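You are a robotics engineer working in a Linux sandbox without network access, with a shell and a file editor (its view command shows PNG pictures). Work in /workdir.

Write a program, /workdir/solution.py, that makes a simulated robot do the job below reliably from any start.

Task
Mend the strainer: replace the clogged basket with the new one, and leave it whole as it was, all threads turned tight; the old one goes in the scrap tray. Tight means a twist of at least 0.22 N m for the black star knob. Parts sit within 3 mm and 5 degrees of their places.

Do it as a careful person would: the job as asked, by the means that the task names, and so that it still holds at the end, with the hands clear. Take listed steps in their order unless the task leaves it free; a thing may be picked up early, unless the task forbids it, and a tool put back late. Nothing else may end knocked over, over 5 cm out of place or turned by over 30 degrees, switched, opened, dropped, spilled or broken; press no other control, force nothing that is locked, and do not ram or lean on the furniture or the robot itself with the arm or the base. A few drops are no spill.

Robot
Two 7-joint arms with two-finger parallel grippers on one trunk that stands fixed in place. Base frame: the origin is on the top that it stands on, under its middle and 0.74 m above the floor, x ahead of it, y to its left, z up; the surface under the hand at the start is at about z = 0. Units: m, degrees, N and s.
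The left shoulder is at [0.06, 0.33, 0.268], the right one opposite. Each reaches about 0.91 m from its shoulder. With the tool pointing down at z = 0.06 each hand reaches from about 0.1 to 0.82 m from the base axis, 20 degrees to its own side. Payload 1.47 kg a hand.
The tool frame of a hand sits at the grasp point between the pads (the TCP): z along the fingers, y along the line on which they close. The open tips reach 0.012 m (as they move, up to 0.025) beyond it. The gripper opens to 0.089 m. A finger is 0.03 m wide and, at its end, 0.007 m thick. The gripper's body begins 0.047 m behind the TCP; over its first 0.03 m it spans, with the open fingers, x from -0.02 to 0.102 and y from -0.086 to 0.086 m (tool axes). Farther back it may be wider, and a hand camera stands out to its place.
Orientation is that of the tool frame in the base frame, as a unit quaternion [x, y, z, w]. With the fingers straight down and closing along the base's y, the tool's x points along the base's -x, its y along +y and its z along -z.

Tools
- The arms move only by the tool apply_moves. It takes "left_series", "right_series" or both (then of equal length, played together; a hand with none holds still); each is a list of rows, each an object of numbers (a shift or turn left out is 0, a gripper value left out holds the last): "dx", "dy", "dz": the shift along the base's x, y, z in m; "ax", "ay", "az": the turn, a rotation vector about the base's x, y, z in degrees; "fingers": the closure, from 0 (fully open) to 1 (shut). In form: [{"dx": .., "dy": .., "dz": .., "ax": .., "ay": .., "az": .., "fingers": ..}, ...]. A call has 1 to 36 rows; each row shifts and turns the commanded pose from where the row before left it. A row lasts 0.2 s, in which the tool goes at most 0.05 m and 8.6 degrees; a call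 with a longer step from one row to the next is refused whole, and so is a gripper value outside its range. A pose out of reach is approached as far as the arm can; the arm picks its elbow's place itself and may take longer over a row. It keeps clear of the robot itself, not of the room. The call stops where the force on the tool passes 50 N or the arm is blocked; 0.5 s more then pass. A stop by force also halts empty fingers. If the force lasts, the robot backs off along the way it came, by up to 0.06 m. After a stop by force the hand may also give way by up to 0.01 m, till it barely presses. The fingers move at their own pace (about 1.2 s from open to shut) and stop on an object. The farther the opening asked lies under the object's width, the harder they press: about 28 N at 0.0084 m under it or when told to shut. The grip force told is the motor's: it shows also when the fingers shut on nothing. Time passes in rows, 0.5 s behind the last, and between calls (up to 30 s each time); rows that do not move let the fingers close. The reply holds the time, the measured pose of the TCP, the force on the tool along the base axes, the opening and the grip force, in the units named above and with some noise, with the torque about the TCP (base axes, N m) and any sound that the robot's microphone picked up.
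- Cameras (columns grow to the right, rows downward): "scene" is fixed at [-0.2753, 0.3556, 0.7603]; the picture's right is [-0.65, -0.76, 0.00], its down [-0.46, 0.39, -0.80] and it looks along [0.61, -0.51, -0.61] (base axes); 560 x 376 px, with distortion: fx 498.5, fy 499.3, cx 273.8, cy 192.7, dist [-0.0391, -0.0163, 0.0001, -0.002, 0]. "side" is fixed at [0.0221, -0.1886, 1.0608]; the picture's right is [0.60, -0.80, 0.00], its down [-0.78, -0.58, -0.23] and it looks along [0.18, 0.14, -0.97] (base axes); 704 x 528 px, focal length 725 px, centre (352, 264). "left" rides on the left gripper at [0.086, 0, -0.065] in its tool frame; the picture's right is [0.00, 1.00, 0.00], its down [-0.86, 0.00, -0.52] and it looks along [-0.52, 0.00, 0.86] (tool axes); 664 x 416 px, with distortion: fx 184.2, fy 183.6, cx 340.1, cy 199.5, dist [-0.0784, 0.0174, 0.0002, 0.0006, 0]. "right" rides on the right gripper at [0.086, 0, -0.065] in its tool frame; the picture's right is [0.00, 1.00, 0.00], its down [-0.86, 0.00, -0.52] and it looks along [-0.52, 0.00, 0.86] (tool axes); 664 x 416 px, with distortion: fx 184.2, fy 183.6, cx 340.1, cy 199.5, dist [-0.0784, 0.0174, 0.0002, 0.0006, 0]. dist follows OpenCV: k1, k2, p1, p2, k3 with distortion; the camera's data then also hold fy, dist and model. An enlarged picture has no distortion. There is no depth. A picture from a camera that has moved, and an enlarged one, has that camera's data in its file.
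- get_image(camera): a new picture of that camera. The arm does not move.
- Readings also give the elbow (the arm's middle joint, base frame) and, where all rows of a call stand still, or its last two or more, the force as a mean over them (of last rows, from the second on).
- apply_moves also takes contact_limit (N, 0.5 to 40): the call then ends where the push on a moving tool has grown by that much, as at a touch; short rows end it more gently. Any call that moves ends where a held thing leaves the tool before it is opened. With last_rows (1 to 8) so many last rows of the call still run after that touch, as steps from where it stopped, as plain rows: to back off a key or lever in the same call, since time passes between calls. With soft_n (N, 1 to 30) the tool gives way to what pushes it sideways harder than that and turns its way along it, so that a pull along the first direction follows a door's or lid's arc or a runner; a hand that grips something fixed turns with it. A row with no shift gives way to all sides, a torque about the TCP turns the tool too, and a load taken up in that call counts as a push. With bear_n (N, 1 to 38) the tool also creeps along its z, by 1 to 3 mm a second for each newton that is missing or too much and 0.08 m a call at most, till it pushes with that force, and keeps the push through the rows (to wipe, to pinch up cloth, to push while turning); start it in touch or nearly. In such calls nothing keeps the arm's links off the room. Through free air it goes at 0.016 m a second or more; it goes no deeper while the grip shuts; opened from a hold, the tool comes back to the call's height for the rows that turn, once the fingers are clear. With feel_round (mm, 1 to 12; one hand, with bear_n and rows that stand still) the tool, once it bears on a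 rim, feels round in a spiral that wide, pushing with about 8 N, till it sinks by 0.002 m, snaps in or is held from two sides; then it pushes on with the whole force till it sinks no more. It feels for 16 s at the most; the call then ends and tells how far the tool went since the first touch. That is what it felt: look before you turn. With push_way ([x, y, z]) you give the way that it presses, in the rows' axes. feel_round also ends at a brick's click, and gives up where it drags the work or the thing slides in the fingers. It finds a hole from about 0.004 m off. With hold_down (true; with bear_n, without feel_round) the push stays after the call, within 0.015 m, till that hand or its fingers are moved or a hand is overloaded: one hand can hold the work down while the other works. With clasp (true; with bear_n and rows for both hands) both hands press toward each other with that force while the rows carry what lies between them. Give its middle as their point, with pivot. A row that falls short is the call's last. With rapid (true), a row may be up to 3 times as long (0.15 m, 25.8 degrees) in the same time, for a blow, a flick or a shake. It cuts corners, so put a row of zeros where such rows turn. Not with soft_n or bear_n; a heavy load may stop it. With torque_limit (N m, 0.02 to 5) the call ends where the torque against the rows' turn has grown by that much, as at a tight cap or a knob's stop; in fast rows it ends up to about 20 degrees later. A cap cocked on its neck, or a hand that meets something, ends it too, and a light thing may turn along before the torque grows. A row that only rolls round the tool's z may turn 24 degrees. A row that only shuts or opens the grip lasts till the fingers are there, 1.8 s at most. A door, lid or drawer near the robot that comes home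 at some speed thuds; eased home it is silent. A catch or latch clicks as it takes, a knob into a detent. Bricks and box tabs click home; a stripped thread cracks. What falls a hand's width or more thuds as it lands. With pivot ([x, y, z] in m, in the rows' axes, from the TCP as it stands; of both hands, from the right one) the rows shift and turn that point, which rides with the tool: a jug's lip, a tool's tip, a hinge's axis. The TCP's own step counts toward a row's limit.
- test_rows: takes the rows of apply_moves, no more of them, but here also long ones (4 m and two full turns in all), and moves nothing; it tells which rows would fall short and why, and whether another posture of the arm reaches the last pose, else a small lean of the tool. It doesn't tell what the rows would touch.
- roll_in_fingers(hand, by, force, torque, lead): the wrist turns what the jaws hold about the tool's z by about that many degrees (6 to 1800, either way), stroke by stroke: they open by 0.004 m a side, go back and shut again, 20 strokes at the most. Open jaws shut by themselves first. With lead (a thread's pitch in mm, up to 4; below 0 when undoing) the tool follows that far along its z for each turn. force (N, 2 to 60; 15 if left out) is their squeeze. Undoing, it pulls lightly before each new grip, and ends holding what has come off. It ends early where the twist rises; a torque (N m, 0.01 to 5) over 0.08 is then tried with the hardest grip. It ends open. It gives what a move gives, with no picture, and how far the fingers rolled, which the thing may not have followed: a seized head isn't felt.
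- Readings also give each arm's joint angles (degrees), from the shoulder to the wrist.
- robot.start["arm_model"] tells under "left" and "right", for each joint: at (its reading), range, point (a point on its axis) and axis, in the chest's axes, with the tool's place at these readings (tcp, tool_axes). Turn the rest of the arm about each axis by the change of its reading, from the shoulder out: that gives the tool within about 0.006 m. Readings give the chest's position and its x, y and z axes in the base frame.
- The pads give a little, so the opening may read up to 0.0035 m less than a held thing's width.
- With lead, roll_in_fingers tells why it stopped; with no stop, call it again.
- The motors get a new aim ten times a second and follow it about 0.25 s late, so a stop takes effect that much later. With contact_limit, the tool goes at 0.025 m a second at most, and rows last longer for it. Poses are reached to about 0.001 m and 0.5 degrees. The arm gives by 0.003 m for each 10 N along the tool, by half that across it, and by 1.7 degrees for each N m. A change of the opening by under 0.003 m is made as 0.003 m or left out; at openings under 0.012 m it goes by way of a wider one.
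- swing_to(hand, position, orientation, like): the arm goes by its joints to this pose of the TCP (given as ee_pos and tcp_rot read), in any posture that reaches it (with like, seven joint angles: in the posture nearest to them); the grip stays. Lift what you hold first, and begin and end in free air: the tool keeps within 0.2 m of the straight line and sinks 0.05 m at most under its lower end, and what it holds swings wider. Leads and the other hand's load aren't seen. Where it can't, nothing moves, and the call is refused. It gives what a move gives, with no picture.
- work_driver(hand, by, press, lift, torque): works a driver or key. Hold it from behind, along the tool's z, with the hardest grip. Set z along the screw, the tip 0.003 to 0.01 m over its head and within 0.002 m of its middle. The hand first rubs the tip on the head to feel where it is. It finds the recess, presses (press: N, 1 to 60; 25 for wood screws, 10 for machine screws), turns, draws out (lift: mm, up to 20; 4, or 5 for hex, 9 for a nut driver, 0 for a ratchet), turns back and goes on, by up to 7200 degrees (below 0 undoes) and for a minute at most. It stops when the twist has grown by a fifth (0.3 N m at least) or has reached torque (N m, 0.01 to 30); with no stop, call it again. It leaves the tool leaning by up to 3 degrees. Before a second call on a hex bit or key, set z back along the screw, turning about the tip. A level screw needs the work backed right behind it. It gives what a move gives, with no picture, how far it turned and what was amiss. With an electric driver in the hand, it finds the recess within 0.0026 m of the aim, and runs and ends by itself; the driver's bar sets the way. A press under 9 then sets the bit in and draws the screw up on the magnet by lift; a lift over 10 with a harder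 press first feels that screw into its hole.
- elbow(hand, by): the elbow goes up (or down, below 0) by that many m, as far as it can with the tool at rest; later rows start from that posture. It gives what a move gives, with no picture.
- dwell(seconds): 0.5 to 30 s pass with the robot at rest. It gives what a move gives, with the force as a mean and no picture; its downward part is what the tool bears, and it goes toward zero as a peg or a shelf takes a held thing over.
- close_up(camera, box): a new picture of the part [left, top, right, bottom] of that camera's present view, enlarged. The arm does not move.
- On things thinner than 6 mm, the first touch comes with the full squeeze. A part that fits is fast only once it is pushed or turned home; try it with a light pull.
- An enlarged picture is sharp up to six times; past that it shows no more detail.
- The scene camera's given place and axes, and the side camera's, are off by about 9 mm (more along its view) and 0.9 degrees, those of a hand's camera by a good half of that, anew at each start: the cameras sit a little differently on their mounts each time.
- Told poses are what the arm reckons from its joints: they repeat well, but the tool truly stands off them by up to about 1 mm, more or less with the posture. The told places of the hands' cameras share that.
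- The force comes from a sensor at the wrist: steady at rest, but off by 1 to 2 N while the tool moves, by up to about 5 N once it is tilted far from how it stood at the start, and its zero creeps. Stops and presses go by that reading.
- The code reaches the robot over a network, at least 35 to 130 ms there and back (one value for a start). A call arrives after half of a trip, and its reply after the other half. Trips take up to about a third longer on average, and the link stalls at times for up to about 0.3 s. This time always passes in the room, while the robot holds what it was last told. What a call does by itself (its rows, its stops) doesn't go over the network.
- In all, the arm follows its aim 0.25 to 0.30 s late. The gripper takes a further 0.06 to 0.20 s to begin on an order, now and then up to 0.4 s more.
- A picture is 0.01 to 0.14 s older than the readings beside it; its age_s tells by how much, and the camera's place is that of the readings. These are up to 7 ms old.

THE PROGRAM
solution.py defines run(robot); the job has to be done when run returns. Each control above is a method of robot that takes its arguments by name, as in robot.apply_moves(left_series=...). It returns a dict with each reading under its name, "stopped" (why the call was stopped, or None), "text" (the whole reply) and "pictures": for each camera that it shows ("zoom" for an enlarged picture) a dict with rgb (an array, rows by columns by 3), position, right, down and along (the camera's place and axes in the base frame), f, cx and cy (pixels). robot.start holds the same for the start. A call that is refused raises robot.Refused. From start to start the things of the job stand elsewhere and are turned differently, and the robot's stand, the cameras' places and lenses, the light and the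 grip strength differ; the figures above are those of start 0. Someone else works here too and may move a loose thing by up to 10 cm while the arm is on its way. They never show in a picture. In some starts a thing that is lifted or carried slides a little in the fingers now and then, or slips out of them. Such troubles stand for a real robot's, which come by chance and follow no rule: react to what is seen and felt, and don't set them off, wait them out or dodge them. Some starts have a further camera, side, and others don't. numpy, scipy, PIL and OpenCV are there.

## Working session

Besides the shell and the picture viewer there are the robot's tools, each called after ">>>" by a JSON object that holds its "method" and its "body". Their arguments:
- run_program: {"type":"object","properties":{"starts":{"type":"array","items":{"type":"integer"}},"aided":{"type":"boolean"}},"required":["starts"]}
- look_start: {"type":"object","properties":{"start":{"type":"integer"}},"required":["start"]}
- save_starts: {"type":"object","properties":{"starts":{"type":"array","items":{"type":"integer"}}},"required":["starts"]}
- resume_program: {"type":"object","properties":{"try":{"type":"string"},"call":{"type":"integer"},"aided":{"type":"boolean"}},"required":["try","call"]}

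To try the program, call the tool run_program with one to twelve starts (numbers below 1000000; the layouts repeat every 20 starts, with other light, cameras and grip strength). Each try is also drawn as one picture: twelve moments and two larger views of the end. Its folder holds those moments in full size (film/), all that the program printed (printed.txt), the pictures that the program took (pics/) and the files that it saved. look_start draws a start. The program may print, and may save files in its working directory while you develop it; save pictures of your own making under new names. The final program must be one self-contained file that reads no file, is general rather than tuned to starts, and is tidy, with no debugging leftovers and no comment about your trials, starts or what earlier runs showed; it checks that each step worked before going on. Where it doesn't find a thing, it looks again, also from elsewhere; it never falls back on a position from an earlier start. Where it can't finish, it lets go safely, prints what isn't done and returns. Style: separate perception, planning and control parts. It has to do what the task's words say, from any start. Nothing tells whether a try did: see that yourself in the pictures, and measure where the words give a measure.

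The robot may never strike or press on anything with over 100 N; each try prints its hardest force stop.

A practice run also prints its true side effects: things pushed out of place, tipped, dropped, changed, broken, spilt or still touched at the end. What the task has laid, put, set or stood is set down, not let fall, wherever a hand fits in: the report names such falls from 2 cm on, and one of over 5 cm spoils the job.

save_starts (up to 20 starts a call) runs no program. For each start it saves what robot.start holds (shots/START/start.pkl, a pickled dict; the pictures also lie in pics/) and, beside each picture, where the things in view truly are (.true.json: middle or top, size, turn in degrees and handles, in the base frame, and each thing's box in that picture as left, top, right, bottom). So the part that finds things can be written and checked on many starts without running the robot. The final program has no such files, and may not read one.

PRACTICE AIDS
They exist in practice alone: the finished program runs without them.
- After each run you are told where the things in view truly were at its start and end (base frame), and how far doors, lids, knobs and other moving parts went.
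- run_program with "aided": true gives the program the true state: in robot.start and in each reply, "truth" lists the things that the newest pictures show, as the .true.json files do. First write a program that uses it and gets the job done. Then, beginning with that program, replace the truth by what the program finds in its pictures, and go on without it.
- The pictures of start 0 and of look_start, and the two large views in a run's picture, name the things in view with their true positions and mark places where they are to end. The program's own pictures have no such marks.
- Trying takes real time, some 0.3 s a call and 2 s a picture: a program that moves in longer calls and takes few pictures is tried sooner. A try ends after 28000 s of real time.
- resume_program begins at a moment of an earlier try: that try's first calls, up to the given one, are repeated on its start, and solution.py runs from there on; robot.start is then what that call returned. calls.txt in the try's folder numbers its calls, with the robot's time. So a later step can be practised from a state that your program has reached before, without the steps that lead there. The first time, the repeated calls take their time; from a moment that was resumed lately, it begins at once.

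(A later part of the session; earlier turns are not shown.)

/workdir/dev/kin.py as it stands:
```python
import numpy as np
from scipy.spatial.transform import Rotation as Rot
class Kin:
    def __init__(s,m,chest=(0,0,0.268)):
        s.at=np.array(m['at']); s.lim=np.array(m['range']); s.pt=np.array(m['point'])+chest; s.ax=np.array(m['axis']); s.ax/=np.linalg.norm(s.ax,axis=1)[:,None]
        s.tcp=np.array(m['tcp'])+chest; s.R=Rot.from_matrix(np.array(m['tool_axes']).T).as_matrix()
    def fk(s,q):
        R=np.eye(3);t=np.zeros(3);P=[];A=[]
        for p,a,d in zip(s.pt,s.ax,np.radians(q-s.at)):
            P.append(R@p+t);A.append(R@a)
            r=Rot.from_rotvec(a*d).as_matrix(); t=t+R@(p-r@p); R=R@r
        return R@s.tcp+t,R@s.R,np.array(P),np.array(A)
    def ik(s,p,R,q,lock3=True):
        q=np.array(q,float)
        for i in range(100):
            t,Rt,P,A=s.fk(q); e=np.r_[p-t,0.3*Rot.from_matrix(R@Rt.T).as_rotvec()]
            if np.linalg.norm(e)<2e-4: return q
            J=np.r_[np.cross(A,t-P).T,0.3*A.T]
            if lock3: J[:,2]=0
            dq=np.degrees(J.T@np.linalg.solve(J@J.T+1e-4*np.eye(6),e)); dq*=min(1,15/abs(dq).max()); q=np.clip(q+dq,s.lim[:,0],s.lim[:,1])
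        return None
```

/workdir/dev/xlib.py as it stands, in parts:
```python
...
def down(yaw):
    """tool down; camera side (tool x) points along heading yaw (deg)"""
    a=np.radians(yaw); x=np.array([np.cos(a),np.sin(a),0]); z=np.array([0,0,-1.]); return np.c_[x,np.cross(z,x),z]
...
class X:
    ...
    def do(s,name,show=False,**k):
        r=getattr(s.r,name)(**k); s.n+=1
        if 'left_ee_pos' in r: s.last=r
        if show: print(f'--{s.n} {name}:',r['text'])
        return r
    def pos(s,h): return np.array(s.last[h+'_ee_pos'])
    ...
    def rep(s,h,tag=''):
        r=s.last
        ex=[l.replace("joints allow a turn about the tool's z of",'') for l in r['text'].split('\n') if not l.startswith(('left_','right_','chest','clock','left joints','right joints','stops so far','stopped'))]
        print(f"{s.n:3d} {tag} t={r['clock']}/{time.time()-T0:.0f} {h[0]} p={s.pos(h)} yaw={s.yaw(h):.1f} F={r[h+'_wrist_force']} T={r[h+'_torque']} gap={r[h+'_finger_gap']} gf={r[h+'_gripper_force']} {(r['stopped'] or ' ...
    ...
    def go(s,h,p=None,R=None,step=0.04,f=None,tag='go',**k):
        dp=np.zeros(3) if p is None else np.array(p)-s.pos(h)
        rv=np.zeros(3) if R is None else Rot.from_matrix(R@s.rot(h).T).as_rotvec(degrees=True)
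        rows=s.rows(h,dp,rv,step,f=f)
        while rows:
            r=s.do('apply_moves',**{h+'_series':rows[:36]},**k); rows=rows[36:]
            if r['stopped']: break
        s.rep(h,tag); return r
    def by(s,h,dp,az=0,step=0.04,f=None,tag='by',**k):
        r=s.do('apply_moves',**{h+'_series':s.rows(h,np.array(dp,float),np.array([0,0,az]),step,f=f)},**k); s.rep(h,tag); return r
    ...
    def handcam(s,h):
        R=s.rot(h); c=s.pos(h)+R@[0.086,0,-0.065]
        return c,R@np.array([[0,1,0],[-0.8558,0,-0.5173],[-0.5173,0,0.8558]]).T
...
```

View /workdir/v/t.png

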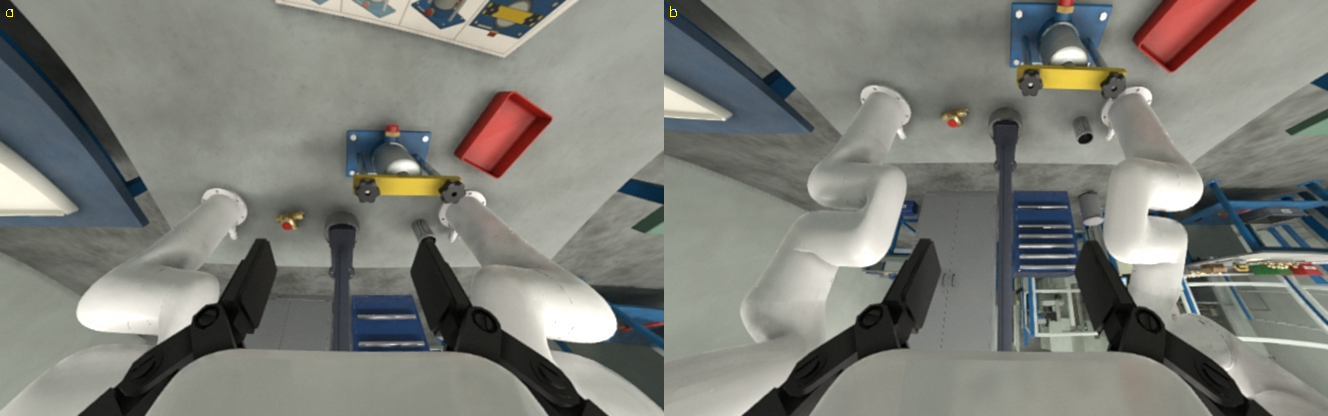

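```bash
cd /workdir
cat > dev/e9.py <<'E'
import pickle
SH={'left':np.array([0.06,0.33]),'right':np.array([0.06,-0.33])}
def sw(x,h,p,yaw):
    az=np.degrees(np.arctan2(*(np.array(p[:2])-SH[h])[::-1])); sg=-1 if h=='left' else 1
    like=[sg*az,-20,0,120,0,80,-sg*((yaw-az+180)%360-180)]
    try:
        r=x.do('swing_to',hand=h,position=list(map(float,p)),orientation=Rot.from_matrix(down(yaw)).as_quat().tolist(),like=like); x.rep(h,'swing'); print(np.round(like),r[h+'_joint angles'],r[h+'_elbow'])
    except x.r.Refused as e: print('refused',e)
def run(robot):
    x=X(robot); D={'truth':robot.start['truth']}
    for c,p in robot.start['pictures'].items(): D['start_'+c]=p
    bar=[t for t in robot.start['truth'] if 'bar' in t['name']][0]; S=np.array(bar['centre'][:2])
    home={'left':[0.33,0.30,0.42],'right':[0.33,-0.30,0.42]}
    for h in sorted(home,key=lambda h:abs(x.pos(h)[1]) ): sw(x,h,home[h],0)
    for c in robot.start['pictures']: D['home_'+c]=x.do('get_image',camera=c)['pictures'][c]
    for h in home:
        az=np.degrees(np.arctan2(*(S-SH[h])[::-1]))
        for i,dy in enumerate((-110,0,110)):
            yaw=az+dy; p=np.r_[S-0.03*down(yaw)[:2,0],0.29]
            if i==0: sw(x,h,p+[0,0,0.04],yaw)
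            x.go(h,p,down(yaw)); x.do('apply_moves',**{h+'_series':[{}]})
            D[f'cal_{h}{i}']=x.do('get_image',camera=h)['pictures'][h]
            c,A=x.handcam(h); q=(np.r_[S,0.16]-c)@A; u=340+184*q[0]/q[2]; v=200+184*q[1]/q[2]
            D[f'calz_{h}{i}']=x.do('close_up',camera=h,box=[int(u-150),int(v-104),int(u+150),int(v+84)])['pictures']['zoom']
        x.by(h,[0,0,0.05]); sw(x,h,home[h],0)
    pickle.dump(D,open('D.pkl','wb'))
E
cat dev/xlib.py dev/e9.py > solution.py
```

```text
(no output)
```

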